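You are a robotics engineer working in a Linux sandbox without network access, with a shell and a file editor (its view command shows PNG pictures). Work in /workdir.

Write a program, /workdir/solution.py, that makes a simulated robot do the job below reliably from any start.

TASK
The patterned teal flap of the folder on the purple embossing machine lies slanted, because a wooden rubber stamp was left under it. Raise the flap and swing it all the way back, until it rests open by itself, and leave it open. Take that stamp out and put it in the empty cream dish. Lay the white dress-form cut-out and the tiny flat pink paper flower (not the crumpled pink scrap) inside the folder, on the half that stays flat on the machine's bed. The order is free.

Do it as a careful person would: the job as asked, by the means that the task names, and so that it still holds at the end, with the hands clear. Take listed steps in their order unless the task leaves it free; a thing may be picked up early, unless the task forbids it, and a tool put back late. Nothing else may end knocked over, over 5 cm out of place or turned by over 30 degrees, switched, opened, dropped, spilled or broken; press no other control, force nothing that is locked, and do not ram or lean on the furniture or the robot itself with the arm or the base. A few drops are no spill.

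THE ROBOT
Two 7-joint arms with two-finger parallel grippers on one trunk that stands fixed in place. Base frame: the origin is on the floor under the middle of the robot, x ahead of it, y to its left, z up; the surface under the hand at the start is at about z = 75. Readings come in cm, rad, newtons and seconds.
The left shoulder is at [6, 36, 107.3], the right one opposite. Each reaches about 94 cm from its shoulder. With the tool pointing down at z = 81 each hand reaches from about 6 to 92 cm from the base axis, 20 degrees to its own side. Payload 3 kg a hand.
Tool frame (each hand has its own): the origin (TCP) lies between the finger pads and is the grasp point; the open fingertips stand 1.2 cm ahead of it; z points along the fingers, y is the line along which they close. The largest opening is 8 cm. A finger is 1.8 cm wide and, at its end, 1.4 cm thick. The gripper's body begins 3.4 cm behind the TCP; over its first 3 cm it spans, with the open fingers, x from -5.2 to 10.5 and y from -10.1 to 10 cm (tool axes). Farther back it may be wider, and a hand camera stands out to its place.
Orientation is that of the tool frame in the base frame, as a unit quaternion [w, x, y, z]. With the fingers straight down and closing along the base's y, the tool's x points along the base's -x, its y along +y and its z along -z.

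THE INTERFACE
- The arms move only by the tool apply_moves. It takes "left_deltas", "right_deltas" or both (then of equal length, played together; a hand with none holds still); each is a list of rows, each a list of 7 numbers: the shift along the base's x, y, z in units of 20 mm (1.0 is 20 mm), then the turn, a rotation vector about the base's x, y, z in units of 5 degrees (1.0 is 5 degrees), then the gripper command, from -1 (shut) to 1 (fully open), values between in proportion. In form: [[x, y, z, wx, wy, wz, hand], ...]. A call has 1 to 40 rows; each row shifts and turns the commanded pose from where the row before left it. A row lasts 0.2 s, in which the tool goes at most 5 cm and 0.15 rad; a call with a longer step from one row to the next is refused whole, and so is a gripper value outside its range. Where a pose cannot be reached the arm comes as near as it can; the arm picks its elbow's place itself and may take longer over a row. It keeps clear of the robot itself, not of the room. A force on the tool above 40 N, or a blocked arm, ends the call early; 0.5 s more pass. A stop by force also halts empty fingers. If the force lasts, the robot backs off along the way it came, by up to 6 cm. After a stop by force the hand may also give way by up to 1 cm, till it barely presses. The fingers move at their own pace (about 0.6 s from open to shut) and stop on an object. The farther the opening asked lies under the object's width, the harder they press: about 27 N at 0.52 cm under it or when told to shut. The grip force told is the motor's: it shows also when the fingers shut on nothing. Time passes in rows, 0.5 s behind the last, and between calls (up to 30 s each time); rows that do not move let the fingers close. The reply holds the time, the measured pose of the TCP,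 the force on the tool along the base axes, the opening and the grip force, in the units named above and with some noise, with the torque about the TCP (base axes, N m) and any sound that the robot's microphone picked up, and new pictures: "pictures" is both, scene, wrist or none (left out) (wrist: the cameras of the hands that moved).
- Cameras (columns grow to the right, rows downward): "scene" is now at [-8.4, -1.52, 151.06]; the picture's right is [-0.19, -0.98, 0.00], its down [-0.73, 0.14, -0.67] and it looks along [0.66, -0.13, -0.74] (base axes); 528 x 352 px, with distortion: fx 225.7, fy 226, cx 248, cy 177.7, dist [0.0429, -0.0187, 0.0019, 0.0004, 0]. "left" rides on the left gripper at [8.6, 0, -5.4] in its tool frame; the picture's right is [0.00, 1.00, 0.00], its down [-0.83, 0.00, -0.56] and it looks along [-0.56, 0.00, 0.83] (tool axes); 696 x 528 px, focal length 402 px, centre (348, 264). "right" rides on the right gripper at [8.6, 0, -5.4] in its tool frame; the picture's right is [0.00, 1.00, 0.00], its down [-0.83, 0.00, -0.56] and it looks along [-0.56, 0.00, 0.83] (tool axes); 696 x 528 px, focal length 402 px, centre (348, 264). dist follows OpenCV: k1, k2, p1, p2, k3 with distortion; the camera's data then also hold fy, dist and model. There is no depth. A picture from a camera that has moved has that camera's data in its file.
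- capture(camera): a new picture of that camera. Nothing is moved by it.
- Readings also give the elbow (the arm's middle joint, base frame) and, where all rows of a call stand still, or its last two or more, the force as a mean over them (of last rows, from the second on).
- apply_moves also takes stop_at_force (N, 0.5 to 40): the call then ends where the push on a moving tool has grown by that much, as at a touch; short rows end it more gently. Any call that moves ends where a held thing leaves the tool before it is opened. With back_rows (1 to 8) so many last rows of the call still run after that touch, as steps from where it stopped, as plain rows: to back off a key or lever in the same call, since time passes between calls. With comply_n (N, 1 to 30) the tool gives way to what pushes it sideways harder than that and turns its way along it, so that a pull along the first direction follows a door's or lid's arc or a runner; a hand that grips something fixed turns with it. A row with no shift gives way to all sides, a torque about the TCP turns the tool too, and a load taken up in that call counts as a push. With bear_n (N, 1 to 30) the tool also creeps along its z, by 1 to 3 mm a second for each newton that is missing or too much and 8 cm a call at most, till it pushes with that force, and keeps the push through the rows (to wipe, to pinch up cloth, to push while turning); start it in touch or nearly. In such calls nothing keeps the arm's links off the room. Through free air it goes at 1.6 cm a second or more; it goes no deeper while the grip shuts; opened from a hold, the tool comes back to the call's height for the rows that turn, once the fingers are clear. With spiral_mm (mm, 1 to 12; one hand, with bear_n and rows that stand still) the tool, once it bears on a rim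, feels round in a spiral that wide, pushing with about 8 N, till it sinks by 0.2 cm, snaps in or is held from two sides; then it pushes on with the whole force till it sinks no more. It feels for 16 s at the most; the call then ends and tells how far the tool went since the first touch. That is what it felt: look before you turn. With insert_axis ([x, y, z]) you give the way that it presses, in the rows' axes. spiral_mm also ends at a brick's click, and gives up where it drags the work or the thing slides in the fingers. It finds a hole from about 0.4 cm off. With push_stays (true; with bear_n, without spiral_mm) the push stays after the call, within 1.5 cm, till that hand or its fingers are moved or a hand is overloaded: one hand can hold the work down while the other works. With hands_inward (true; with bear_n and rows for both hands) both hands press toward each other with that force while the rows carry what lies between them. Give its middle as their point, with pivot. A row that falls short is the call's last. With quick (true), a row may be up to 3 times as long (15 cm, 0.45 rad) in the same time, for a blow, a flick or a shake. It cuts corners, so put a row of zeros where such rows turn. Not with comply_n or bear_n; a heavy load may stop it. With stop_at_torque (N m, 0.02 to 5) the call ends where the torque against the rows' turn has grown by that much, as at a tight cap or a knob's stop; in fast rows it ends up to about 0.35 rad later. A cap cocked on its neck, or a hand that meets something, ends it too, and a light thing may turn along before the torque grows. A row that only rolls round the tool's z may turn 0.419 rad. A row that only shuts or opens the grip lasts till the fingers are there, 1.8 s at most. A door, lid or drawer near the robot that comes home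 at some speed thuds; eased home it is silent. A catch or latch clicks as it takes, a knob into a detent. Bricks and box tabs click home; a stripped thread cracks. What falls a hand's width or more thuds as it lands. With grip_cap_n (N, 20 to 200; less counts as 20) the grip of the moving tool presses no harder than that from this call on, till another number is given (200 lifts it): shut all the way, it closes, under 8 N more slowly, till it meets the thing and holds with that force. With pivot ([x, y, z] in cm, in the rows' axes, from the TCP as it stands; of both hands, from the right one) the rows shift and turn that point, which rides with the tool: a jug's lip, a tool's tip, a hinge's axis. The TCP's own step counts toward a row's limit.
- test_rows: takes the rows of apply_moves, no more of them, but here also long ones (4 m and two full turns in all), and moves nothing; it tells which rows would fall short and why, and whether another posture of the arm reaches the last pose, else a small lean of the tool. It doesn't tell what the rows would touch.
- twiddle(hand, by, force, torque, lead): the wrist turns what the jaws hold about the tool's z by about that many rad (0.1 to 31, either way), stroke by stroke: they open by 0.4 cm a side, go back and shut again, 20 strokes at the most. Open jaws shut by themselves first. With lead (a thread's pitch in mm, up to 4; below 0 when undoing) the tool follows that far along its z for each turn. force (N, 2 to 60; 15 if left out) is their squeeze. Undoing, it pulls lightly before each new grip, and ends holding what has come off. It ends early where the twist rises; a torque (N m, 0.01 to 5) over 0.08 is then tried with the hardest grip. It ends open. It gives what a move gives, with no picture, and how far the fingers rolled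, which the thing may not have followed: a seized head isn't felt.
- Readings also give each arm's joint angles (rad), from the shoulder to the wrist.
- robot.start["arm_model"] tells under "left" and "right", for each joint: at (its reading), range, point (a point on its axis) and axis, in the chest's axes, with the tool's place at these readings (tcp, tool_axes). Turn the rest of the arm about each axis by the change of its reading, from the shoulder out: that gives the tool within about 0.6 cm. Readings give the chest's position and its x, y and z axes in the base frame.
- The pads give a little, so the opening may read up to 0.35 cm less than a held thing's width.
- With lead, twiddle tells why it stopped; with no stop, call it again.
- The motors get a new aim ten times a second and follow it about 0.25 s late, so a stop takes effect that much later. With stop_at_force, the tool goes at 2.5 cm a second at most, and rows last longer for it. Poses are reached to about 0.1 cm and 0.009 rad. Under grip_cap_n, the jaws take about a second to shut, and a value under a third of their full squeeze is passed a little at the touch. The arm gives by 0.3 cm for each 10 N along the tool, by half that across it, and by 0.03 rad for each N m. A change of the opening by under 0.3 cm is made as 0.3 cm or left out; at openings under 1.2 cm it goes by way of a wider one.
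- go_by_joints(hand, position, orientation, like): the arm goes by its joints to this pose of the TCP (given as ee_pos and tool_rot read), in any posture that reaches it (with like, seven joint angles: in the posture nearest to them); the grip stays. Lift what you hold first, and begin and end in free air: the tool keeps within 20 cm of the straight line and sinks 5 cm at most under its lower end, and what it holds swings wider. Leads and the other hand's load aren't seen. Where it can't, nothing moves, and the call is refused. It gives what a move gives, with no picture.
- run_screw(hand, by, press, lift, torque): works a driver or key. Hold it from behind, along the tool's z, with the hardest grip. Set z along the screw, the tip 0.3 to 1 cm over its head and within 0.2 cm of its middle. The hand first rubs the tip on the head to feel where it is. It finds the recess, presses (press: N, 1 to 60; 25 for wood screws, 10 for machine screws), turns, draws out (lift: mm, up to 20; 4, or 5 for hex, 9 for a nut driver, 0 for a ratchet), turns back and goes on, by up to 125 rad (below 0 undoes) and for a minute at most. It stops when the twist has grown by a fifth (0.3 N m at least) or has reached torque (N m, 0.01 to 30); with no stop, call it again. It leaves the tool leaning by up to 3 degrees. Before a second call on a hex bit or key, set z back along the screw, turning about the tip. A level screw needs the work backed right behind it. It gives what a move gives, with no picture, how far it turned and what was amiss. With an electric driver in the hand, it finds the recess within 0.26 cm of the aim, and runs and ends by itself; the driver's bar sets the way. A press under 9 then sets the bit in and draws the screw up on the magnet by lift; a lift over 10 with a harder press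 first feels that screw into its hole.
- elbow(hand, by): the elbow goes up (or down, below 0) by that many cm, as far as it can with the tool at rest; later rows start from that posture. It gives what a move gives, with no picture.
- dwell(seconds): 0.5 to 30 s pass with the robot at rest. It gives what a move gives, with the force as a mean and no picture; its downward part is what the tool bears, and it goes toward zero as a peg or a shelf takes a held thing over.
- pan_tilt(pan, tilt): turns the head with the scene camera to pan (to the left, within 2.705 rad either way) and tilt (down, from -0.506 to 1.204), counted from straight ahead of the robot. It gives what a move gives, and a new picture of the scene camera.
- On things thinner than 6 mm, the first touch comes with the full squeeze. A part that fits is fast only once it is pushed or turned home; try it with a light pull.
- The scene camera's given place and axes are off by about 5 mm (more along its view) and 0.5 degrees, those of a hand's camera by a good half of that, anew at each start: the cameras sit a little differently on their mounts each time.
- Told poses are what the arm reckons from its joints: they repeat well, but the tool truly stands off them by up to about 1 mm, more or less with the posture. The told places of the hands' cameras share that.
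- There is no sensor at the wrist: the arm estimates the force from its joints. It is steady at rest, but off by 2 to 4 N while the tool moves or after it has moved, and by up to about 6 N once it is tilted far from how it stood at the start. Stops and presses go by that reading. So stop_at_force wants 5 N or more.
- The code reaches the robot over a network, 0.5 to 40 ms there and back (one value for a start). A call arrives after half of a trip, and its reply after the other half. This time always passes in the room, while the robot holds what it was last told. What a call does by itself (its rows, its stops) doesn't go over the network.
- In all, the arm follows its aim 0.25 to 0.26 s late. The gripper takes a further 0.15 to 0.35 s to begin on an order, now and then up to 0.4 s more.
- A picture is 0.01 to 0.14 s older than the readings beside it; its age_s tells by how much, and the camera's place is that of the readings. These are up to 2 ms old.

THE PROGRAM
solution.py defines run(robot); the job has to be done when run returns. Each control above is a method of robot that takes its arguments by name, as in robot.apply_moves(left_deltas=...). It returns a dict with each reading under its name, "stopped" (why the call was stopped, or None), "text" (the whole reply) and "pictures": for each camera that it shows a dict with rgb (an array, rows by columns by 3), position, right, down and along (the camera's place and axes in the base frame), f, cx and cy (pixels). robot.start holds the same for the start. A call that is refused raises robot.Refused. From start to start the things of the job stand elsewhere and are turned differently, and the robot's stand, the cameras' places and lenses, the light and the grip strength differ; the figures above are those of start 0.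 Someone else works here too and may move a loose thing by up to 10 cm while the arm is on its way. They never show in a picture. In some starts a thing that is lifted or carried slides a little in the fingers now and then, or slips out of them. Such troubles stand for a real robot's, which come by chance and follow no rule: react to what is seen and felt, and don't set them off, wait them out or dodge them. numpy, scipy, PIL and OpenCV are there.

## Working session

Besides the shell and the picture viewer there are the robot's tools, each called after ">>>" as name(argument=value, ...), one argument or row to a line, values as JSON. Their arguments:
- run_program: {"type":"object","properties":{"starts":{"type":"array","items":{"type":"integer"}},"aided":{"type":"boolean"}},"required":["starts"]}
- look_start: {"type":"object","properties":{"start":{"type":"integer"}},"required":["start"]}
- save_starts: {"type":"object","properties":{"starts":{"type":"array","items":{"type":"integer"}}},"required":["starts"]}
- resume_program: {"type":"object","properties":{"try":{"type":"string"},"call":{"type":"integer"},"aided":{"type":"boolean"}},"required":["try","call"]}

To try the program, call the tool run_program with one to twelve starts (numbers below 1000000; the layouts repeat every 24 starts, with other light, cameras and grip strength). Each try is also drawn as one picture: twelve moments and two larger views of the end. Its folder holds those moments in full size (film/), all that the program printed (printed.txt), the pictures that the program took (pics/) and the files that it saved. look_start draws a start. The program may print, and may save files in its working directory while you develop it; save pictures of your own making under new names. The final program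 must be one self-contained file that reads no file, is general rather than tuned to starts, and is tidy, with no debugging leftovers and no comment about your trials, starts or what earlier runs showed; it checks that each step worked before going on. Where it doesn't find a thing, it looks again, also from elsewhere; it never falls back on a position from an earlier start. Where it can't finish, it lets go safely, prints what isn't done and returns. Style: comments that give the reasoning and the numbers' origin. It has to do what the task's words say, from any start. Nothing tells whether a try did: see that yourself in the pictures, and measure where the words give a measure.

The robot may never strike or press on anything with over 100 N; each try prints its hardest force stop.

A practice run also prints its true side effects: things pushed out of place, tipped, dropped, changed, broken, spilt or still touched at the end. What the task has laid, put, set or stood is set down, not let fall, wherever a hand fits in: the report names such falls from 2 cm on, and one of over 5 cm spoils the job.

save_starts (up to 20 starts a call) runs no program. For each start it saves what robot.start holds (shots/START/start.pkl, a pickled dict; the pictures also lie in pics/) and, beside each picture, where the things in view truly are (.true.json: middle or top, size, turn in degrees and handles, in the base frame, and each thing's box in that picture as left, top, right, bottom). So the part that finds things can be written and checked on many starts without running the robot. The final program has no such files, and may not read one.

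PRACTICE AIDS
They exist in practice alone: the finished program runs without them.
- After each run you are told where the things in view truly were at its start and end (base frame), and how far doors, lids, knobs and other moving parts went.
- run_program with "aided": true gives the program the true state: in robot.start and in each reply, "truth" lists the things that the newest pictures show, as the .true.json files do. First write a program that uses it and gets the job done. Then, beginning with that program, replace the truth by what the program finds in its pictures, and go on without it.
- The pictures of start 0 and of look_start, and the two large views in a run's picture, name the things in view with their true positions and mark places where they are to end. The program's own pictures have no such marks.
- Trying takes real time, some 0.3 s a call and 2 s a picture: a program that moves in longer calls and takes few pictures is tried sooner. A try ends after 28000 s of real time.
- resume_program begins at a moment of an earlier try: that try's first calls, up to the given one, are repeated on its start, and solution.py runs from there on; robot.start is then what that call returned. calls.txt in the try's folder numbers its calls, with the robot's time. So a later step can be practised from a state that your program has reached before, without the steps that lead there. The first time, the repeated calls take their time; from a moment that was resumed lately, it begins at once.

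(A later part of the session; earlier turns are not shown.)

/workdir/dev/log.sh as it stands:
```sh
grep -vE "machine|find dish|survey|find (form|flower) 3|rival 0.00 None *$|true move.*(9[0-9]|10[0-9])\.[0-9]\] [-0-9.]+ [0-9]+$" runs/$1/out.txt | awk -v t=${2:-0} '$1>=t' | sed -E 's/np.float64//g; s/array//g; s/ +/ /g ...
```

```bash
cd /workdir; bash dev/log.sh 072_start162 0 80
```

```text
9 swing (101.0, ('right', ([ 83.1 , -12.18, 83.53, -0.83, 39.98, -2.24]), ([ 83.12, 1.35, 90.88, 2.76, -10.09, -29.15])))
51 find stamp 3 pic 5 fit 0.64 rival 0.21 (([ 85.83, -10.47, 78.9 ]), 90) [-0.07 0.03 0. ]
51 fetch ('stamp', 'dish', (99.0), ('right', ([ 85.52, -10.63, 81.55, 0. , 8. , -15. ]), 5.8)) cpu 12
51 fetch ('stamp', 'dish', (99.0), ('right', ([ 85.52, -10.63, 81.55, 0. , 8. , -15. ]), 5.8)) cpu 12
83 find stamp 1 pic 6 fit 0.56 rival 0.18 (([ 85.79, -10.55, 78.9 ]), 90) [-0.11 -0.05 0. ]
93 pick (True, 5.83, 29.7, None)
101 true move rubber stamp [85.9, -10.5, 80.2] -> [73.3, 8.5, 83.4] -135.0 3
109 set_down (([ 72.97, 9.07, 80.06, -45. , -7.84, -14.77]), 5.83)
109 deliver ('right', ([ 0.92, 1.14, -0.52, 0.99, 0.24, 0.97, 1.37]))
114 true move rubber stamp [73.3, 8.5, 83.4] -> [73.4, 8.7, 77.4] -135.0 7
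118 find stamp 3 pic 10 fit 0.49 rival 0.17 (([73.31, 8.54, 76.2 ]), 44) [-0.09 -0.16 0.5 ]
118 swing (150.0, ('left', ([ 83.12, 0.93, 90.95, 1.09, -8.82, -15.05]), ([ 83.13, 9.52, 85.05, 0.53, -34.99, -2.07])))
160 find stamp 3 pic 13 fit 0.48 rival 0.19 (([73.31, 8.58, 76.2 ]), 46) [-0.09 -0.12 0.5 ]
160 fetch ('form', 'folder', (151.0), ('right', ([ 62.43, -10.06, 76.2 , 0. , 0. , 0. ]), (2.52)))
183 find form 1 pic 14 fit 0.62 rival 0.15 (([ 62.39, -10.02, 75. ]), 0) [ 0.09 -0.02 0. ]
194 touch right [62.37 -9.97 76.21] F [1.6, -1.8, 0.3]
197 pick (True, 2.42, 17.3, None)
206 touch right [ 84.57 -10.35 80.4 ] F [0.6, -1.0, 1.5]
208 touch right [ 84.61 -10.35 80.44] F [0.3, -2.7, 2.8]
212 set_down (([ 84.56, -10.34, 80.07, -0.1 , 3.72, -11.41]), 2.42)
212 deliver ('right', ([ 0.47, 1.12, -0.29, 0.94, 0.32, 0.91, 0.2 ]))
217 true move chipboard dress form [61.8, -10.0, 75.2] -> [83.1, -9.7, 79.0] -89.0 0
220 find stamp 3 pic 17 fit 0.47 rival 0.22 (([73.23, 8.46, 76.2 ]), 44) [-0.17 -0.24 0.5 ]
220 fetch ('flower', 'folder', (150.0), ('right', ([60.99, -2.06, 76.2 , 44.9 , 0. , 0. ]), 2.0))
244 find flower 1 pic 18 fit 0.49 rival 0.12 (([60.99, -2.06, 75. ]), 54) [-0.01 -0.06 0. ]
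254 touch right [61.05 -2.11 76.23] F [1.7, -1.1, 1.5]
256 pick (True, 1.77, 17.5, None)
264 touch right [81.96 -5.33 80.36] F [1.4, -2.1, 2.2]
268 set_down (([81.94, -5.33, 80.09, 60. , 3.37, -8.35]), 1.77)
268 deliver ('right', ([ 0.42, 1.1 , -0.07, 0.94, 0.07, 0.95, -0.69]))
273 true move paper flower [61.0, -2.0, 75.3] -> [82.2, -5.2, 79.1] -76.0 0
277 find stamp 3 pic 21 fit 0.48 rival 0.20 (([73.31, 8.54, 76.2 ]), 44) [-0.09 -0.16 0.5 ]
298 Done: the flap lies open, the stamp is in the dish, the form and the flower are in the folder.
```

```bash
cd /workdir; cat src/1_head.py src/2_arms.py
```

```text
"""Open the embossing folder, put the stamp in the dish, lay the dress form and the flower inside.

The flap's hinge has enough friction to hold it near upright, and fully open the flap can overhang
the dish. So the flap is first stood upright, then the stamp is moved, then the flap is eased down
to its stop, and last the two paper things are laid on the flat half.

Lengths are in cm, angles in degrees. A hand's pose is [x, y, z, yaw, tilt_x, tilt_y]: fingers
down and closing along y, turned by yaw about the vertical, then tilted by that rotation vector.
"""
import itertools
from collections import Counter
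from contextlib import suppress
from dataclasses import dataclass, replace
from functools import partial

import cv2
import numpy as np
from scipy import ndimage, optimize
from scipy.spatial import cKDTree
from scipy.spatial.transform import Rotation

HANDS = ("right", "left")
UP = np.array([0.0, 0.0, 1.0])

# The arm, from robot.start["arm_model"]: upper arm and forearm span 71.9 cm at most (1 cm is
# kept in reserve); the wrist lies 20.7 cm behind the TCP and 8.8 cm off the tool's axis.
ARM_SPAN, WRIST_BACK, WRIST_OFF = 70.9, 20.7, 8.8
TIP = 1.2                       # the fingertips stand this far ahead of the TCP
OPEN = 8.0                      # largest opening
TOUCH = 6.0                     # N; just over the error of the force reading

# Sizes of the things, measured by triangulation in the hand cameras' pictures.
TABLE = 75.0
PLATFORM = TABLE + 2.6          # the machine's white base
BED = TABLE + 3.9               # top of the folder's flat half
HINGE = BED + 0.1
FLAP_HALF, FLAP_WIDTH = 7.75, 13.0      # half its length along the hinge; hinge to free edge
FLAP_UPRIGHT, FLAP_OPEN = 101.0, 150.0  # friction holds it from 76 to 104; its stop is at 150
FLAP_RAISED = 70.0                      # any lower, it hides the stamp and falls back
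DISH_RADIUS, DISH_RIM = 4.5, TABLE + 3.1
# The machine as boxes (along the hinge, across it to the left, height) from the hinge's middle.
MACHINE_BOXES = (
    ((-10.0, 32.5), (-16.2, 3.0), (TABLE, PLATFORM)),       # platform
    ((-8.8, 9.0), (-14.2, 1.0), (TABLE, BED)),              # bed with the flat half
    ((8.3, 17.0), (-16.8, 3.6), (TABLE, TABLE + 12.7)),     # roller housing
    ((10.5, 14.5), (-25.0, -16.8), (TABLE + 7, TABLE + 17)),  # crank
)


class GiveUp(Exception):
    """A step cannot be done; the message says which."""


def turn_z(angle):
    c, s = np.cos(np.radians(angle)), np.sin(np.radians(angle))
    return np.array([[c, -s, 0.0], [s, c, 0.0], [0.0, 0.0, 1.0]])


def unit(vector):
    return vector / np.linalg.norm(vector)


def wrap(angle, period=360.0):
    return (angle + period / 2) % period - period / 2


def make_pose(point, yaw=0.0, lean=0.0, side=0.0):
    """A pose whose fingers lean away from the hand's camera by `lean`, and toward the tool's y by `side`."""
    return np.array([*point, yaw, *(turn_z(yaw) @ [side, -lean, 0.0])[:2]])


def axes_of(pose):
    tilt = Rotation.from_rotvec([pose[4], pose[5], 0.0], degrees=True).as_matrix()
    return tilt @ turn_z(pose[3]) @ np.diag([-1.0, 1.0, -1.0])


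def shifted(pose, shift):
    return pose + np.array([*shift, 0.0, 0.0, 0.0])


def at_height(pose, z):
    return shifted(pose, (0.0, 0.0, z - pose[2]))


def steps_along(path, step, turn):
    """The poses of a path, cut into steps of at most `step` cm and `turn` degrees."""
    poses = [path[0]]
    for a, b in zip(path, path[1:]):
        angle = abs(b[3] - a[3]) + np.linalg.norm(b[4:] - a[4:])
        n = max(1, int(np.ceil(max(np.linalg.norm(b[:3] - a[:3]) / step, angle / turn))))
        poses += [a + (b - a) * k / n for k in range(1, n + 1)]
    return poses


@dataclass
class Machine:
    """Where the middle of the hinge is, which way it runs, and how far the flap is open."""
    x: float
    y: float
    yaw: float
    flap: float

    def to_base(self, points):
        return np.asarray(points, float) @ turn_z(self.yaw).T + [self.x, self.y, 0.0]

    def to_local(self, points):
        return (np.asarray(points, float) - [self.x, self.y, 0.0]) @ turn_z(self.yaw)

    def clearance(self, points):
        """How far points lie outside the platform, seen from above."""
        return box_distance(self.to_local(points)[..., :2], MACHINE_BOXES[0][:2])

    def on_flap(self, along, radius, angle=None):
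        angle = np.radians(self.flap if angle is None else angle)
        return self.to_base([along, -radius * np.cos(angle), HINGE + radius * np.sin(angle)])


@dataclass
class Thing:
    """A loose thing: the middle of its underside, the heading of its length, its size, and how well it
    fitted the pictures. One that has tumbled may lie with its front end raised by any `pitch`."""
    name: str
    foot: np.ndarray
    yaw: float
    size: tuple
    fit: float
    tumbled: bool = False
    pitch: float = 0.0
    face_down: bool = False     # of the flower

    def axes(self):
        return Rotation.from_euler("ZY", [self.yaw, -self.pitch], degrees=True).as_matrix()

    def middle(self):
        return self.foot + self.axes()[:, 2] * self.size[2] / 2

    def box(self):
        length, breadth, height = self.size
        return (-length / 2, length / 2), (-breadth / 2, breadth / 2), (0.0, height)

    def skin(self):
        return self.foot + box_skin(*self.box()) @ self.axes().T


# ---------------------------------------------------------------- moving the arms

class Arms:
    """Moves the hands through poses and keeps the newest readings."""

    def __init__(self, robot):
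        self.robot = robot
        self.readings = robot.start
        self.opening = {hand: OPEN for hand in HANDS}
        self.first_joints = {hand: robot.start[hand + "_joint angles"] for hand in HANDS}
        self.cramped = set()    # arms that have fallen short of a pose, as with a joint at its end
        chest = np.array(robot.start["chest position"])
        self.shoulder = {hand: chest + robot.start["arm_model"][hand]["point"][0] for hand in HANDS}

    def pose(self, hand):
        w, x, y, z = self.readings[hand + "_tool_rot"]
        return self.pose_with(hand, self.readings[hand + "_ee_pos"], Rotation.from_quat([x, y, z, w]).as_matrix())

    def pose_with(self, hand, point, axes):
        tilt = Rotation.align_vectors([axes[:, 2]], [-UP])[0]
        closing = tilt.inv().apply(axes[:, 1])
        yaw = self.unwound(hand, np.degrees(np.arctan2(-closing[0], closing[1])))
        return np.array([*point, yaw, *tilt.as_rotvec(degrees=True)[:2]])

    def width(self, hand):
        return self.readings[hand + "_grip_width"]

    @staticmethod
    def unwound(hand, yaw):
        """The last joint turns from -209 to 119 degrees, mirrored between the arms: this is yaw
        counted the way round that the joint can go."""
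        middle = 70.0 if hand == "right" else -70.0
        return middle + wrap(yaw - middle)

    def wrist(self, hand, pose):
        along = axes_of(pose)[:, 2]
        behind = pose[:3] - WRIST_BACK * along
        out = behind - self.shoulder[hand]
        out -= (out @ along) * along
        return behind - WRIST_OFF * out / np.linalg.norm(out)

    def reaches(self, hand, pose):
        arm = self.wrist(hand, pose) - self.shoulder[hand]
        twist = (pose[3] - np.degrees(np.arctan2(arm[1], arm[0]))) * (1 if hand == "right" else -1)
        return 30.0 < np.linalg.norm(arm) < ARM_SPAN and -95.0 < twist < 185.0

    def move(self, hand, path, step=3.0, **options):
        """Goes through the poses at `step` cm a row. Returns why it stopped early, or None."""
        poses = steps_along([self.pose(hand), *path], step, turn=7.0)
        rows = []
        for a, b in zip(poses, poses[1:]):
            turn = Rotation.from_matrix(axes_of(b) @ axes_of(a).T).as_rotvec(degrees=True)
            rows.append([*(b[:3] - a[:3]) / 2.0, *turn / 5.0])
        for first in range(0, len(rows), 40):
            if self._send(hand, rows[first:first + 40], **options):
                break
        return self.readings["stopped"]

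    def arrives(self, hand, path, step=3.0):
        """Moves, and tells whether the hand has come to the path's end."""
        if self.move(hand, path, step):
            return False
        short = np.linalg.norm((self.pose(hand) - path[-1])[:3]) > 1.0
        if short:
            self.cramped.add(hand)
        return not short

    def uncramp(self, hand):
        """Brings the joints back toward their first posture. The tool ends where it is, but needs free air."""
        self.cramped.discard(hand)
        with suppress(self.robot.Refused):
            self.readings = self.robot.go_by_joints(
                hand=hand, position=self.readings[hand + "_ee_pos"], orientation=self.readings[hand + "_tool_rot"],
                like=self.first_joints[hand])

    def grip(self, hand, opening, **options):
        self.opening[hand] = float(np.clip(opening, 0.0, OPEN))
        self._send(hand, [[0.0] * 6] * 3, **options)

    def _send(self, hand, rows, **options):
        command = self.opening[hand] / 4.0 - 1.0
        rows = [[float(v) for v in row] + [command] for row in rows]
        self.readings = self.robot.apply_moves(**{hand + "_deltas": rows}, **options)
        return self.readings["stopped"]


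# ---------------------------------------------------------------- keeping clear

def box_skin(x, y, z, spacing=0.8):
    """Points on the faces of a box."""
    ticks = [np.linspace(low, high, int(np.ceil((high - low) / spacing)) + 1) for low, high in (x, y, z)]
    grid = np.stack(np.meshgrid(*ticks, indexing="ij"), -1)
    skin = np.ones(grid.shape[:3], bool)
    skin[1:-1, 1:-1, 1:-1] = False
    return grid[skin]


def box_distance(points, box):
    low, high = np.array(box).T
    over = np.maximum(low - points, points - high)
    return np.linalg.norm(np.maximum(over, 0.0), axis=-1) + np.minimum(over.max(-1), 0.0)


def finger_boxes(opening):
    """Pad and shank of each finger, in the tool's axes."""
    parts = (((0.0, 1.4), (-0.9, TIP)), ((0.4, 2.6), (-3.4, -0.9)))
    return [((-0.95, 0.95), tuple(sorted(side * (opening / 2 + y) for y in ys)), z)
            for side in (-1, 1) for ys, z in parts]


# The gripper in its own axes, within the given bounds, as the other hand's camera shows it.
GRIPPER = np.vstack([box_skin(*box) for box in (
    ((-2.2, 2.2), (-10.1, 10.1), (-6.0, -3.4)),     # body, slim near the fingers
    ((-3.1, 3.1), (-10.3, 10.3), (-10.5, -6.0)),
    ((-4.5, 4.5), (-4.5, 4.5), (-17.0, -10.5)),     # flange
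    ((-5.2, -2.8), (-1.6, 1.6), (-8.3, -3.4)),      # box on its back
    ((7.0, 10.6), (-1.6, 1.6), (-8.0, -3.4)),       # camera
    ((3.1, 7.0), (-1.0, 1.0), (-9.5, -5.5)),        # camera bracket
)])
WRIST_RADIUS = 7.0


class Room:
    """What a hand has to keep clear of: table, machine, flap, dish and whatever else stands about."""

    def __init__(self, arms):
        self.arms = arms
        self.machine = None
        self.dish = None
        self.clutter = cKDTree(np.zeros((0, 3)))

    def set_clutter(self, points):
        """Keeps the raised points that are not of the machine or the dish, as columns."""
        unknown = self.distance(points, self.machine, skip=("table", "clutter")) > 1.5
        unknown &= self.machine.clearance(points) > 1.5
        unknown &= np.linalg.norm(points[:, :2] - self.dish, axis=1) > DISH_RADIUS + 1.5
        tops = np.unique(np.round(points[unknown] * 2) / 2, axis=0)
        columns = np.vstack([tops - drop * UP for drop in range(10)])
        self.clutter = cKDTree(columns[columns[:, 2] >= TABLE])

    def unclutter(self, thing):
        """A thing that is to be taken is no obstacle."""
        own = (self.clutter.data - thing.middle()) @ turn_z(thing.yaw)
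        self.clutter = cKDTree(self.clutter.data[box_distance(own[:, :2], thing.box()[:2]) > 2.5])

    def distance(self, points, machine, skip=()):
        local = machine.to_local(points)
        gaps = [box_distance(local, box) for box in MACHINE_BOXES[2 if "bed" in skip else 0:]]
        if "table" not in skip:
            gaps.append(points[:, 2] - TABLE)
        if "flap" not in skip:
            c, s = np.cos(np.radians(machine.flap)), np.sin(np.radians(machine.flap))
            in_flap = (local - HINGE * UP) @ np.array([[1, 0, 0], [0, -c, s], [0, s, c]]).T
            gaps.append(box_distance(in_flap, ((-FLAP_HALF, FLAP_HALF), (0, FLAP_WIDTH), (-0.1, 0.1))))
            gaps.append(box_distance(in_flap, ((-1.7, 1.7), (0, FLAP_WIDTH + 0.9), (-0.1, 0.2))))
        if self.dish is not None and "dish" not in skip:
            out, over = np.linalg.norm(points[:, :2] - self.dish, axis=1) - DISH_RADIUS, points[:, 2] - DISH_RIM
            gaps.append(np.hypot(np.maximum(out, 0), np.maximum(over, 0)) + np.minimum(np.maximum(out, over), 0))
        if "clutter" not in skip:       # it counts 1 cm larger than seen
            gaps.append(self.clutter.query(points, distance_upper_bound=4.0)[0] - 1.0)
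        return np.min(gaps, axis=0)

    def doubt(self, points):
        """Plain or clear parts show no edges: of the bead tub, 5.5 cm high, only the beads may be seen. This
        is how deep the points go into the space up to 3 cm beside seen clutter and 7 cm over the table."""
        low = points[points[:, 2] < TABLE + 7.0]
        beside = self.clutter.query(low * (1, 1, 0) + TABLE * UP, distance_upper_bound=3.0)[0]
        return np.minimum(3.0 - beside, TABLE + 7.0 - low[:, 2]).max(initial=0.0)

    def in_dish(self, thing):
        return self.dish is not None and np.linalg.norm(thing.middle()[:2] - self.dish) < DISH_RADIUS - 2.5

    def risk(self, hand, path, opening, wanted, least=0.7, load=None, touch=(), machine=None):
        """The cost of passing close to things: 40 for each cm that the least gap along the path is under
        `wanted`, 100 for each cm of doubt. It is infinite out of reach, and for a gap under `least`, which
        covers the error of what is seen and of the hand's shape. `load` holds points of a carried thing
        in the tool's axes; `touch` names what fingers and load may meet."""
        machine = machine or self.machine
        poses = steps_along(path, step=2.0, turn=10.0)
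        if not all(self.arms.reaches(hand, pose) for pose in poses):
            return np.inf
        fingers = np.vstack([box_skin(*box) for box in finger_boxes(opening)] + ([] if load is None else [load]))
        gap, doubt = wanted, 0.0
        for pose in poses[::-1]:
            body, ends = (points @ axes_of(pose).T + pose[:3] for points in (GRIPPER, fingers))
            gap = min(gap, self.distance(body, machine).min(), self.distance(ends, machine, touch).min(),
                      self.distance(self.arms.wrist(hand, pose)[None], machine)[0] - WRIST_RADIUS)
            if gap < least:
                return np.inf
            doubt = max(doubt, self.doubt(body), self.doubt(ends))
        return 40 * (wanted - gap) + 100 * doubt


def best_option(options, risk):
    """Of (cost, option) pairs, the one that is cheapest with its risk added; (inf, None) if none will do."""
    best, best_cost = None, np.inf
    for cost, option in sorted(options, key=lambda pair: pair[0]):
        if cost >= best_cost:
            break
        cost += risk(option)
        if cost < best_cost:
            best, best_cost = option, cost
    return best_cost, best
```

```bash
cd /workdir; cat src/3_eyes.py
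```

```text
# ---------------------------------------------------------------- seeing

class View:
    """A picture of a hand's camera as log brightness and two log colour ratios, which shadows
    hardly change. The fingers' grey shanks give the white balance."""

    def __init__(self, picture, pose, opening, load=None):
        self.pose = pose
        self.position = np.array(picture["position"], float)
        self.axes = np.array([picture[name] for name in ("right", "down", "along")])
        self.focal, self.centre = picture["f"], np.array([picture["cx"], picture["cy"]])
        self.burnt = picture["rgb"][..., 1] > 250
        logs = np.log(cv2.GaussianBlur(picture["rgb"].astype(np.float32), (0, 0), 0.8) + 3.0)
        self.colours = np.dstack([logs[..., 1], logs[..., 0] - logs[..., 1], logs[..., 2] - logs[..., 1]])
        shanks = np.array([[0.95, side * (opening / 2 + 1.3), -1.65] for side in (-1, 1)]) @ axes_of(pose).T + pose[:3]
        patches = [self.colours[v - 12:v + 12, u - 12:u + 12, 1:].reshape(-1, 2)
                   for u, v in self.project(shanks).astype(int)]
        self.colours[..., 1:] -= np.median(np.vstack(patches), axis=0)
        self.free = np.ones(self.burnt.shape, bool)
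        for points in [box_skin(*box, 9.0) for box in finger_boxes(opening)] + ([] if load is None else [load]):
            self.hide(points @ axes_of(pose).T + pose[:3], 10)

    def hide(self, points, margin):
        """What lies behind these points' hull, or within `margin` pixels of it, counts as not seen."""
        cover = np.zeros(self.free.shape, np.uint8)
        cv2.fillConvexPoly(cover, cv2.convexHull(self.project(points).astype(np.int32)), 1)
        self.free &= cv2.dilate(cover, np.ones((2 * margin + 1,) * 2, np.uint8)) == 0

    def project(self, points):
        ahead = (points - self.position) @ self.axes.T
        return self.centre + self.focal * ahead[..., :2] / np.maximum(ahead[..., 2:], 0.5)

    def ray(self, pixel):
        ray = np.array([*(pixel - self.centre) / self.focal, 1.0]) @ self.axes
        return ray / np.linalg.norm(ray)

    def on_level(self, point, z):
        """Where the line of sight through the point is at height z."""
        ray = point - self.position
        return self.position + ray * (z - self.position[2]) / ray[..., 2:]

    def mount_error(self):
        """How far the camera is from its told place, in the tool's axes. Each wide-open finger shows
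        a "<" where its black pad meets the grey shank, and the corner's place on the tool is known."""
        axes = axes_of(self.pose)
        mark = cv2.polylines(np.zeros((101, 101), np.float32), [np.array([[73, 1], [50, 50], [71, 85]])], False, 1.0)
        across, targets = [], []
        for side in (1, -1):
            grey = self.colours[:, ::side, 0]
            fall = np.clip(np.roll(grey, 2, 1) - np.roll(grey, -2, 1), -0.6, 0.6)
            fit = cv2.filter2D(fall, -1, mark)[398:478, 75:155]     # 40 px, or 0.8 cm, round its usual place
            v, u = np.add(np.unravel_index(fit.argmax(), fit.shape), (398, 75))
            ray = self.ray(np.array([u if side == 1 else grey.shape[1] - 1 - u, v])) @ axes
            across.append(np.eye(3) - np.outer(ray, ray))
            targets.append(across[-1] @ [0.8, -4.9 * side, -0.47])
        return np.linalg.solve(sum(across), sum(targets)) - (self.position - self.pose[:3]) @ axes

    def sample(self, points, pixel):
        """The colours at a map of points that lie `pixel` cm apart, and which of them are seen."""
        where = self.project(points).astype(np.float32)
        blur = 0.4 * pixel * self.focal / np.linalg.norm(points.mean((0, 1)) - self.position)
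        colours = cv2.remap(cv2.GaussianBlur(self.colours, (0, 0), blur), where, None, cv2.INTER_LINEAR,
                            borderMode=cv2.BORDER_REPLICATE)
        return colours, cv2.remap(self.free.astype(np.float32), where, None, cv2.INTER_NEAREST)

    def teal(self):
        """From -1 (not teal) to 1; the folder's red-to-green ratio is -0.18, that of grey 0.02. Glare
        tells nothing, and nor does the purple housing, whose blue shows through the flap."""
        vote = np.clip((-0.06 - self.colours[..., 1]) / 0.05, -1.0, 1.0)
        return np.where(self.burnt | (self.colours[..., 2] > 0.08), np.maximum(vote, 0.0), vote) * self.free


def folder_sheets(machine):
    """The corners of the flat half and of the flap."""
    return [np.array([machine.on_flap(side * FLAP_HALF, radius, angle) for side, radius in
                      ((-1, 0.0), (1, 0.0), (1, FLAP_WIDTH), (-1, FLAP_WIDTH))]) for angle in (0.0, machine.flap)]


def fit_machine(views, guess, fixed):
    """Lays the folder's two sheets over what is teal in the views; if `fixed`, only the flap may
    move. Returns the machine, and the share of the sheets that is teal less the share that is not."""
    votes = [cv2.resize(view.teal(), None, fx=0.5, fy=0.5, interpolation=cv2.INTER_AREA) for view in views]

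    def covers(machine):
        for view, vote in zip(views, votes):
            cover = np.zeros(vote.shape, np.uint8)
            for sheet in folder_sheets(machine):
                cv2.fillConvexPoly(cover, np.round((view.project(sheet) - 0.5) * 8).astype(np.int32), 1, shift=4)
            yield vote[cover > 0]

    def misfit(values):
        return -sum(inside.sum() for inside in covers(Machine(*values)))

    def refined(values, spread):
        simplex = values + spread * np.vstack([np.zeros(4), np.diag([2.0, 2.0, 4.0, 12.0])])
        return optimize.minimize(misfit, values, method="Nelder-Mead",
                                 options=dict(initial_simplex=simplex, xatol=0.05, fatol=5.0)).x

    place = guess.x, guess.y, guess.yaw
    if fixed:
        fits = [(*place, flap) for flap in np.arange(0.0, 160.0)]
    else:
        fits = [refined(refined(np.array([*place, flap]), 1.0), 0.3) for flap in (20.0, 60.0, 100.0, 150.0)]
    machine = Machine(*min(fits, key=misfit))
    inside = np.concatenate(list(covers(machine)))
    return machine, inside.sum() / (np.abs(inside).sum() + 1000.0)


@dataclass
class Looks:
    """The outline of a thing's top round the point where it is held, the turn after which that
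    repeats, its size, and its two colour ratios."""
    outline: np.ndarray
    period: float
    size: tuple
    colour: tuple


def rosette(radius, petals=0.0):
    angles = np.radians(np.arange(0, 360, 6))
    return (radius + petals * np.cos(5 * angles))[:, None] * np.column_stack([np.cos(angles), np.sin(angles)])


# One side of the dress form, from its foot over hips, waist and bust to its neck.
FORM_SIDE = np.array([(-4.7, 1.03), (-4.55, 1.03), (-4.3, 0.45), (-3.7, 0.28), (-2.55, 0.25), (-2.5, 1.05),
                      (-2.35, 1.33), (-1.8, 1.43), (-1.0, 1.3), (0.2, 0.85), (0.7, 0.87), (1.5, 1.25), (2.05, 1.3),
                      (2.35, 1.13), (2.45, 0.38), (2.9, 0.2), (3.2, 0.3), (3.5, 0.22), (3.65, 0.05)])
LOOKS = {
    "form": Looks(np.vstack([FORM_SIDE, FORM_SIDE[::-1] * (1, -1)]), 360, (8.4, 2.4, 0.3), (0.02, -0.03)),
    "flower": Looks(rosette(0.92, 0.1), 72, (2.0, 2.0, 0.5), (0.26, 0.06)),
    "stamp": Looks(np.array([(1, 1), (-1, 1), (-1, -1), (1, -1)]) * (2.83, 1.53), 180, (5.8, 3.2, 2.6), (0.14, -0.29)),
    "dish": Looks(rosette(DISH_RADIUS), 6, (9.0, 9.0, DISH_RIM - TABLE), (0.07, -0.06)),
}
RUBBER = (0.8, -0.2)    # the colour of the stamp's underside
FLOWER_BASE = 0.8       # across the white disc under the flower


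def footprint(thing):
    """Points that cover the form or the flower where it lies."""
    outline = LOOKS[thing.name].outline
    points = np.vstack([a + (b - a) * np.linspace(0, 1, 4)[:, None] for a, b in zip(outline, np.roll(outline, 1, 0))])
    points = np.vstack([points * (1.0, squeeze) for squeeze in (1.0, 0.6, 0.2)])
    return thing.foot + np.column_stack([points, np.zeros(len(points))]) @ thing.axes().T


def level_map(middle, reach, pixel):
    ticks = np.arange(-round(reach / pixel), round(reach / pixel) + 1) * pixel
    return middle + np.dstack([*np.meshgrid(ticks, ticks), np.zeros((len(ticks),) * 2)])


def slopes(image):
    """The gradient as complex numbers; a colour ratio's step counts three times that of brightness."""
    image = cv2.GaussianBlur(image * np.float32([1, 3, 3]) if image.ndim == 3 else image, (0, 0), 0.8)
    return cv2.Scharr(image, -1, 1, 0, scale=1 / 16) + 1j * cv2.Scharr(image, -1, 0, 1, scale=1 / 16)


def edge_field(colours):
    """Squaring a slope doubles its angle, so that bright on dark and dark on bright count alike; the
    division lets all steps over about 0.15 count alike."""
    squares = slopes(colours) ** 2
    return squares.sum(-1) / (cv2.dilate(np.abs(squares).sum(-1), np.ones((5, 5))) + 0.15 ** 2)


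def likeness(colours, colour, spread):
    return np.exp(-((colours[..., 1:] - np.float32(colour)) ** 2).sum(-1) / (2 * spread ** 2))


def stencil(outline, pixel):
    """Weights that average over an outline's inside, and over the edge field along its rim."""
    half = int(np.abs(outline).max() / pixel) + 4
    fine = np.zeros((8 * half + 4,) * 2, np.float32)
    cv2.fillPoly(fine, [np.round(outline / pixel * 4 + 4 * half + 1.5).astype(np.int32)], 1.0)
    inside = cv2.resize(fine, None, fx=0.25, fy=0.25, interpolation=cv2.INTER_AREA)
    rim = slopes(inside) ** 2
    return inside / inside.sum(), rim / np.abs(rim).sum()


def match(view, colour, outlines, points, pixel, allowed, count):
    """The places in a level map where sharp edges run all round one of the outlines (by yaw) and
    the colour inside is right: (fit, point, yaw), best first. A true thing fits by 0.35 to 0.65."""
    colours, seen = view.sample(points, pixel)
    bleached = np.clip((colours[..., 0] - 5.35) / 0.15, 0, 1)       # from a green of 210 to 240, any colour fades
    edges, alike = seen * edge_field(colours), seen * np.maximum(likeness(colours, colour, 0.11), 0.7 * bleached)

    def mean(image, weights):
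        return cv2.filter2D(image, -1, weights, borderType=cv2.BORDER_CONSTANT)

    def fit_map(inside, rim):
        edged = (mean(edges.real, rim.real) + mean(edges.imag, rim.imag)) / np.maximum(mean(seen, np.abs(rim)), 0.7)
        return edged * np.sqrt(np.clip(mean(alike, inside) / np.maximum(mean(seen, inside), 0.5), 0, 1))

    stencils = {yaw: stencil(outline, pixel) for yaw, outline in outlines.items()}
    fits = np.array([fit_map(*weights) for weights in stencils.values()])
    best = fits.max(0)
    best *= allowed & (best == ndimage.maximum_filter(best * allowed, 9))
    found = []
    for v, u in zip(*np.unravel_index(np.argsort(-best, axis=None)[:count], best.shape)):
        # Chance fits lack a side or two: the geometric mean over eight sectors of the rim shows that.
        yaw = list(stencils)[fits[:, v, u].argmax()]
        rim = stencils[yaw][1]
        half = len(rim) // 2
        edge, shown = (np.pad(image, half)[v:v + len(rim), u:u + len(rim)] for image in (edges, seen))
        down, right = np.mgrid[-half:half + 1, -half:half + 1]
        sector = ((np.degrees(np.arctan2(down, right)) - yaw + 22.5) % 360 // 45).astype(int).ravel()
        weight = np.bincount(sector, (shown * np.abs(rim)).ravel()) + 1e-9
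        support = np.maximum(np.bincount(sector, (edge * rim.conj()).real.ravel()) / weight, 0.02)
        evenness = np.exp(np.average(np.log(support), weights=weight)) / np.average(support, weights=weight)
        found.append((best[v, u] * evenness, points[v, u], yaw))
    return sorted(found, key=lambda fit: -fit[0])


def sightings(view, name, middle, reach, allowed):
    """The best fits of a thing whose top is level with `middle`: on a coarse map, then on a fine one."""
    looks = LOOKS[name]

    def turned(yaws):
        return {yaw: looks.outline @ turn_z(yaw)[:2, :2].T for yaw in yaws}

    points = level_map(middle, reach, 0.2)
    coarse = match(view, looks.colour, turned(range(0, looks.period, 12)), points, 0.2, allowed(points), 12)
    for _, point, yaw in [fit for fit in coarse[:3] if fit[0] > 0.1]:
        outlines = turned([0] if name == "dish" else range(yaw - 12, yaw + 13, 2))
        slack = 0.6
        if name == "stamp":     # the wooden sides, 2.2 cm high, are of the top's colour and join its outline
            slack = 1.5
            for turn, top in outlines.items():
                foot = view.on_level(point + np.column_stack([top, [-2.2] * 4]), point[2]) - point
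                outlines[turn] = cv2.convexHull(np.float32([*top, *foot[:, :2]]))[:, 0]
        near = level_map(point, looks.size[0] / 2 + 3.0, 0.08)
        yield match(view, looks.colour, outlines, near, 0.08, np.linalg.norm(near - point, axis=-1) < slack, 1)[0]


class WireFrame:
    """The stamp or the form as edges and coloured spots, to be fitted in any attitude."""

    def __init__(self, name):
        self.stamp = name == "stamp"
        self.colours = LOOKS[name].colour, RUBBER
        if self.stamp:      # a box: wood all round, but for its underside and a stripe along that
            half = np.diag([*LOOKS[name].outline[0], 1.25])
            edges = [(n + m - half[k], n + m + half[k], n, m) for k in range(3)
                     for n in (half[k - 1], -half[k - 1]) for m in (half[k - 2], -half[k - 2])]
            sides = [*half[:2], *-half[:2]]
            spots = [(n + 0.2 * UP, n, 0) for n in sides] + [(n - 1.1 * UP, n, 1) for n in sides]
            spots += [(way * half[2] + (x, 0, 0), way * UP, way < 0) for way in (1, -1) for x in (-1.8, 1.8)]
        else:
            corners = np.pad(LOOKS[name].outline, ((0, 0), (0, 1)))
            edges = [(a, b, UP, -UP) for a, b in zip(corners, np.roll(corners, 1, 0))]
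            spots = [((x, 0, 0), UP, 0) for x in (-1.8, 0.0, 1.8)]
        rows = []           # a point on an edge, the edge's direction, the normals of its two faces
        for a, b, *normals in edges:
            count = round(np.linalg.norm(b - a) / (0.9 if self.stamp else 0.45))
            rows += [[a + (b - a) * (k + 0.5) / count, *map(unit, (b - a, *normals))] for k in range(count)]
        self.points, self.ways, *self.normals = np.float32(rows).transpose(1, 0, 2)
        x, y, z = self.ways.T
        direction = np.where(z, 1, np.round(np.arctan2(y, x) / (np.pi / 4)) % 4)
        self.groups = np.float32(direction[:, None] == np.unique(direction))
        self.spots = np.float32([spot for spot, _, _ in spots])
        self.spot_normals = np.float32([unit(normal) for _, normal, _ in spots])
        self.spot_colours = np.eye(2)[[int(colour) for *_, colour in spots]]

    def scores(self, axes, middles, views, fields):
        """For many poses: how well the edges in sight are borne out, times how right the colours are."""
        support = count = colour = weight = 0.0
        for view, (edges, alike) in zip(views, fields):
            turned = np.float32(view.axes @ axes).swapaxes(1, 2)
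            origin = np.float32((middles - view.position) @ view.axes.T)[:, None]
            eye = -(turned * origin).sum(-1) / np.linalg.norm(origin, axis=-1)

            def sample(image, points):
                ahead = points @ turned + origin
                flat = ahead[..., :2] / ahead[..., 2:]
                return cv2.remap(image, np.float32(flat * view.focal + view.centre), None, cv2.INTER_LINEAR), flat

            found, flat = sample(edges, self.points)
            way = self.ways @ turned
            du, dv = np.moveaxis(way[..., :2] - flat * way[..., 2:], -1, 0)
            along = (found[..., 0] * (dv ** 2 - du ** 2) - found[..., 1] * 2 * du * dv) / (du ** 2 + dv ** 2 + 1e-9)
            shown = np.maximum(*(eye @ normals.T for normals in self.normals)) > (0.05 if self.stamp else 0.5)
            support, count = support + (shown * along) @ self.groups, count + (shown * found[..., 2]) @ self.groups
            facing = np.maximum(eye @ self.spot_normals.T, 0.0) * found[..., 2].mean(1)[:, None]
            colour = colour + (facing * (sample(alike, self.spots)[0] * self.spot_colours).sum(-1)).sum(1)
            weight = weight + facing.sum(1)
        # Edges of every direction have to be there, and a third of them has to be in sight.
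        support = np.maximum(support, 0.0) / np.maximum(count, 0.35 * len(views) * self.groups.sum(0))
        return np.exp(np.log(support + 0.02).mean(1)) * np.sqrt(colour / np.maximum(weight, 0.1))

    def fit(self, views, place, reach):
        """Scores random poses round the place, and improves the best by random steps, on ever sharper
        pictures. Returns the best score (0.27 to 0.5 for the true thing), and its axes and middle."""
        random = np.random.default_rng(0)
        tries, limits = int(40000 + 500 * reach ** 2), (180, 90, 180) if self.stamp else (180, 45, 0)
        middles = random.uniform((*place[:2] - reach, TABLE + 0.3), (*place[:2] + reach, BED + 3.0), (tries, 3))
        axes = Rotation.from_euler("ZYX", random.uniform(-1, 1, (tries, 3)) * limits, degrees=True).as_matrix()
        for blur, kept, rounds in ((0.5, 10000, 6), (0.3, 2000, 20), (0.15, 300, 60), (0.07, 40, 100)):     # blur in cm
            fields = []
            for view in views:
                edges = edge_field(view.colours) * view.free
                images = np.dstack([edges.real, edges.imag, *(likeness(view.colours, c, 0.18) for c in self.colours)])
                distance = np.linalg.norm(middles.mean(0) - view.position)
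                images = cv2.GaussianBlur(images, (0, 0), blur * view.focal / distance)
                fields.append((np.dstack([images[..., :2], np.float32(view.free)]), images[..., 2:].copy()))
            scores = np.concatenate([self.scores(axes[k:k + 20000], middles[k:k + 20000], views, fields)
                                     for k in range(0, len(axes), 20000)])
            best = np.argsort(-scores)[:kept]
            scores, axes, middles = scores[best], axes[best], middles[best]
            for _ in range(rounds):
                shift, turn = blur * random.normal(size=(2, kept, 3)) * random.uniform(0.2, 1.2, (kept, 1))
                new = Rotation.from_rotvec(turn / 2.5).as_matrix() @ axes, middles + shift
                new_scores = self.scores(*new, views, fields)
                better = new_scores > scores
                scores[better], axes[better], middles[better] = new_scores[better], new[0][better], new[1][better]
        return scores.max(), axes[scores.argmax()], middles[scores.argmax()]


def raised_points(first, others, middle, reach):
    """Points that stand over the table: where the first view's edges agree with those of the other
    views at a height of 1 to 10 cm, and clearly better than on the table or the floor."""
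    pixel = 0.15
    points = level_map(middle, reach, pixel)
    colours, seen = first.sample(points, pixel)
    mine = slopes(colours)

    def common(a, b):
        return cv2.GaussianBlur((a * b.conj()).real.sum(-1), (0, 0), 3.5)

    levels = np.array([0.0, *np.arange(TABLE, TABLE + 10.1, 0.25)])
    strength = common(mine, mine) + 0.06 ** 2
    votes, voters = np.zeros((2, len(levels), *seen.shape))
    for other, (k, z) in itertools.product(others, enumerate(levels)):
        colours, also_seen = other.sample(first.on_level(points, z), pixel)
        theirs = slopes(colours)
        also_seen = cv2.erode(also_seen, np.ones((9, 9)))
        votes[k] += also_seen * common(mine, theirs) / np.sqrt(strength * (common(theirs, theirs) + 0.06 ** 2))
        voters[k] += also_seen
    agreement = votes / np.maximum(voters, 1)
    height, best = levels[agreement.argmax(0)], agreement.max(0)
    sure = (cv2.erode(seen, np.ones((9, 9))) * voters[1] > 0) & (height >= TABLE + 1.0)
    sure &= (best > 0.75) & (best > agreement[:3].max(0) + 0.25)
    sure = ndimage.binary_opening(sure, np.ones((3, 3))) & ((np.abs(mine) ** 2).sum(-1) > strength)
    return first.on_level(points[sure], height[sure][:, None])


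class Eyes:
    """Takes pictures with the hands and finds things in them."""

    SURE = 0.3      # chance fits stay under this

    def __init__(self, robot, arms, room):
        self.robot, self.arms, self.room = robot, arms, room
        self.mount_errors = {hand: [] for hand in HANDS}
        self.first_views = [self.view(hand, robot.start["pictures"][hand]) for hand in HANDS]

    def view(self, hand, picture, load=None):
        view = View(picture, self.arms.pose(hand), self.arms.width(hand), load)
        if self.arms.width(hand) > OPEN - 0.1:
            self.mount_errors[hand].append(view.mount_error())
        if self.mount_errors[hand]:
            view.position += axes_of(view.pose) @ np.median(self.mount_errors[hand], axis=0)
        return view

    def look(self, hand, load=None):
        return self.view(hand, self.robot.capture(camera=hand)["pictures"][hand], load)

    @staticmethod
    def rough_machine(views):
        """A first guess from the largest teal patch, if it has at least a fifth of the folder's area."""
        best, best_area = None, 40.0
        for view in views:
            _, _, stats, middles = cv2.connectedComponentsWithStats((view.teal() > 0.5).astype(np.uint8))
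            for count, pixel in zip(stats[1:, cv2.CC_STAT_AREA], middles[1:]):
                ray = view.ray(pixel)
                if ray[2] < -0.4:
                    point = view.on_level(view.position + ray, BED + 2.0)
                    area = count * ((point - view.position) @ view.axes[2] / view.focal) ** 2
                    if area > best_area:
                        best, best_area = Machine(point[0], point[1] + FLAP_WIDTH / 2, 0.0, 20.0), area
        return best

    def supports(self, name):
        """What the thing may lie on: its height, the middle and reach of the search, and where it is. The
        platform's ledge is so narrow that what lies on it leans on the bed, and is taken at that height."""
        machine, dish = self.room.machine, self.room.dish

        def on_machine(points):
            return machine.clearance(points) < 0

        def in_dish(points):
            return np.linalg.norm(points[..., :2] - dish, axis=-1) < DISH_RADIUS

        desk, bed = machine.to_base([-14.0, -6.0, 0.0])[:2], machine.to_base([0.0, -6.5, 0.0])[:2]
        if name == "dish":
            return [(TABLE, desk, 32.0, lambda points: ~on_machine(points))]
        return [(TABLE, desk, 32.0, lambda points: ~on_machine(points) & ~in_dish(points)),
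                (TABLE + (1.2 if name == "stamp" else 0.7), dish, 9.0, in_dish),
                (BED, bed, 15.0, on_machine)]

    def find(self, name, views):
        """The thing where it fits best, on any support and in any of the views; or None."""
        size = LOOKS[name].size
        things = [Thing(name, top - size[2] * UP, yaw, size, fit)
                  for view, (level, middle, reach, allowed) in itertools.product(views, self.supports(name))
                  for fit, top, yaw in sightings(view, name, np.array([*middle, level + size[2]]), reach, allowed)
                  if fit > self.SURE]
        thing = max(things, key=lambda thing: thing.fit, default=None)
        if thing and name == "flower":      # face down, it shows its white base
            top = thing.foot + size[2] * UP
            near = level_map(top, 2.0, 0.06)
            fit, base, _ = max((match(view, (0.02, -0.02), {0: rosette(FLOWER_BASE / 2)}, near, 0.06,
                                      np.linalg.norm(near - top, axis=-1) < 0.6, 1)[0] for view in views),
                               key=lambda found: found[0])
            if fit > self.SURE:
                return replace(thing, foot=base - size[2] * UP, face_down=True)
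        return thing

    def find_tumbled(self, name, views, place, reach):
        """The stamp or the form within `reach` of a place, lying any way up or leaning on something; or None."""
        fit, axes, middle = WireFrame(name).fit(views, place, reach)
        if fit < 0.24:
            return None
        # Across the stamp is taken the more level of its length and breadth, for the pads to close along.
        across = 0 if name == "stamp" and abs(axes[2, 0]) < abs(axes[2, 1]) + 0.25 else 1
        yaw = np.degrees(np.arctan2(-axes[0, across], axes[1, across]))
        back, _, up = -axes[:, 2] @ turn_z(yaw) * (1, 1, -1)
        pitch = np.degrees(np.arctan2(back, up))
        if abs(wrap(pitch, 90.0)) < 12.0:       # the fit errs by up to 10 degrees
            pitch = 90.0 * round(pitch / 90.0)
        size = LOOKS[name].size
        thing = Thing(name, middle, yaw, (size[1 - across], size[across], size[2]), fit, True, pitch)
        return replace(thing, foot=2 * middle - thing.middle())
```

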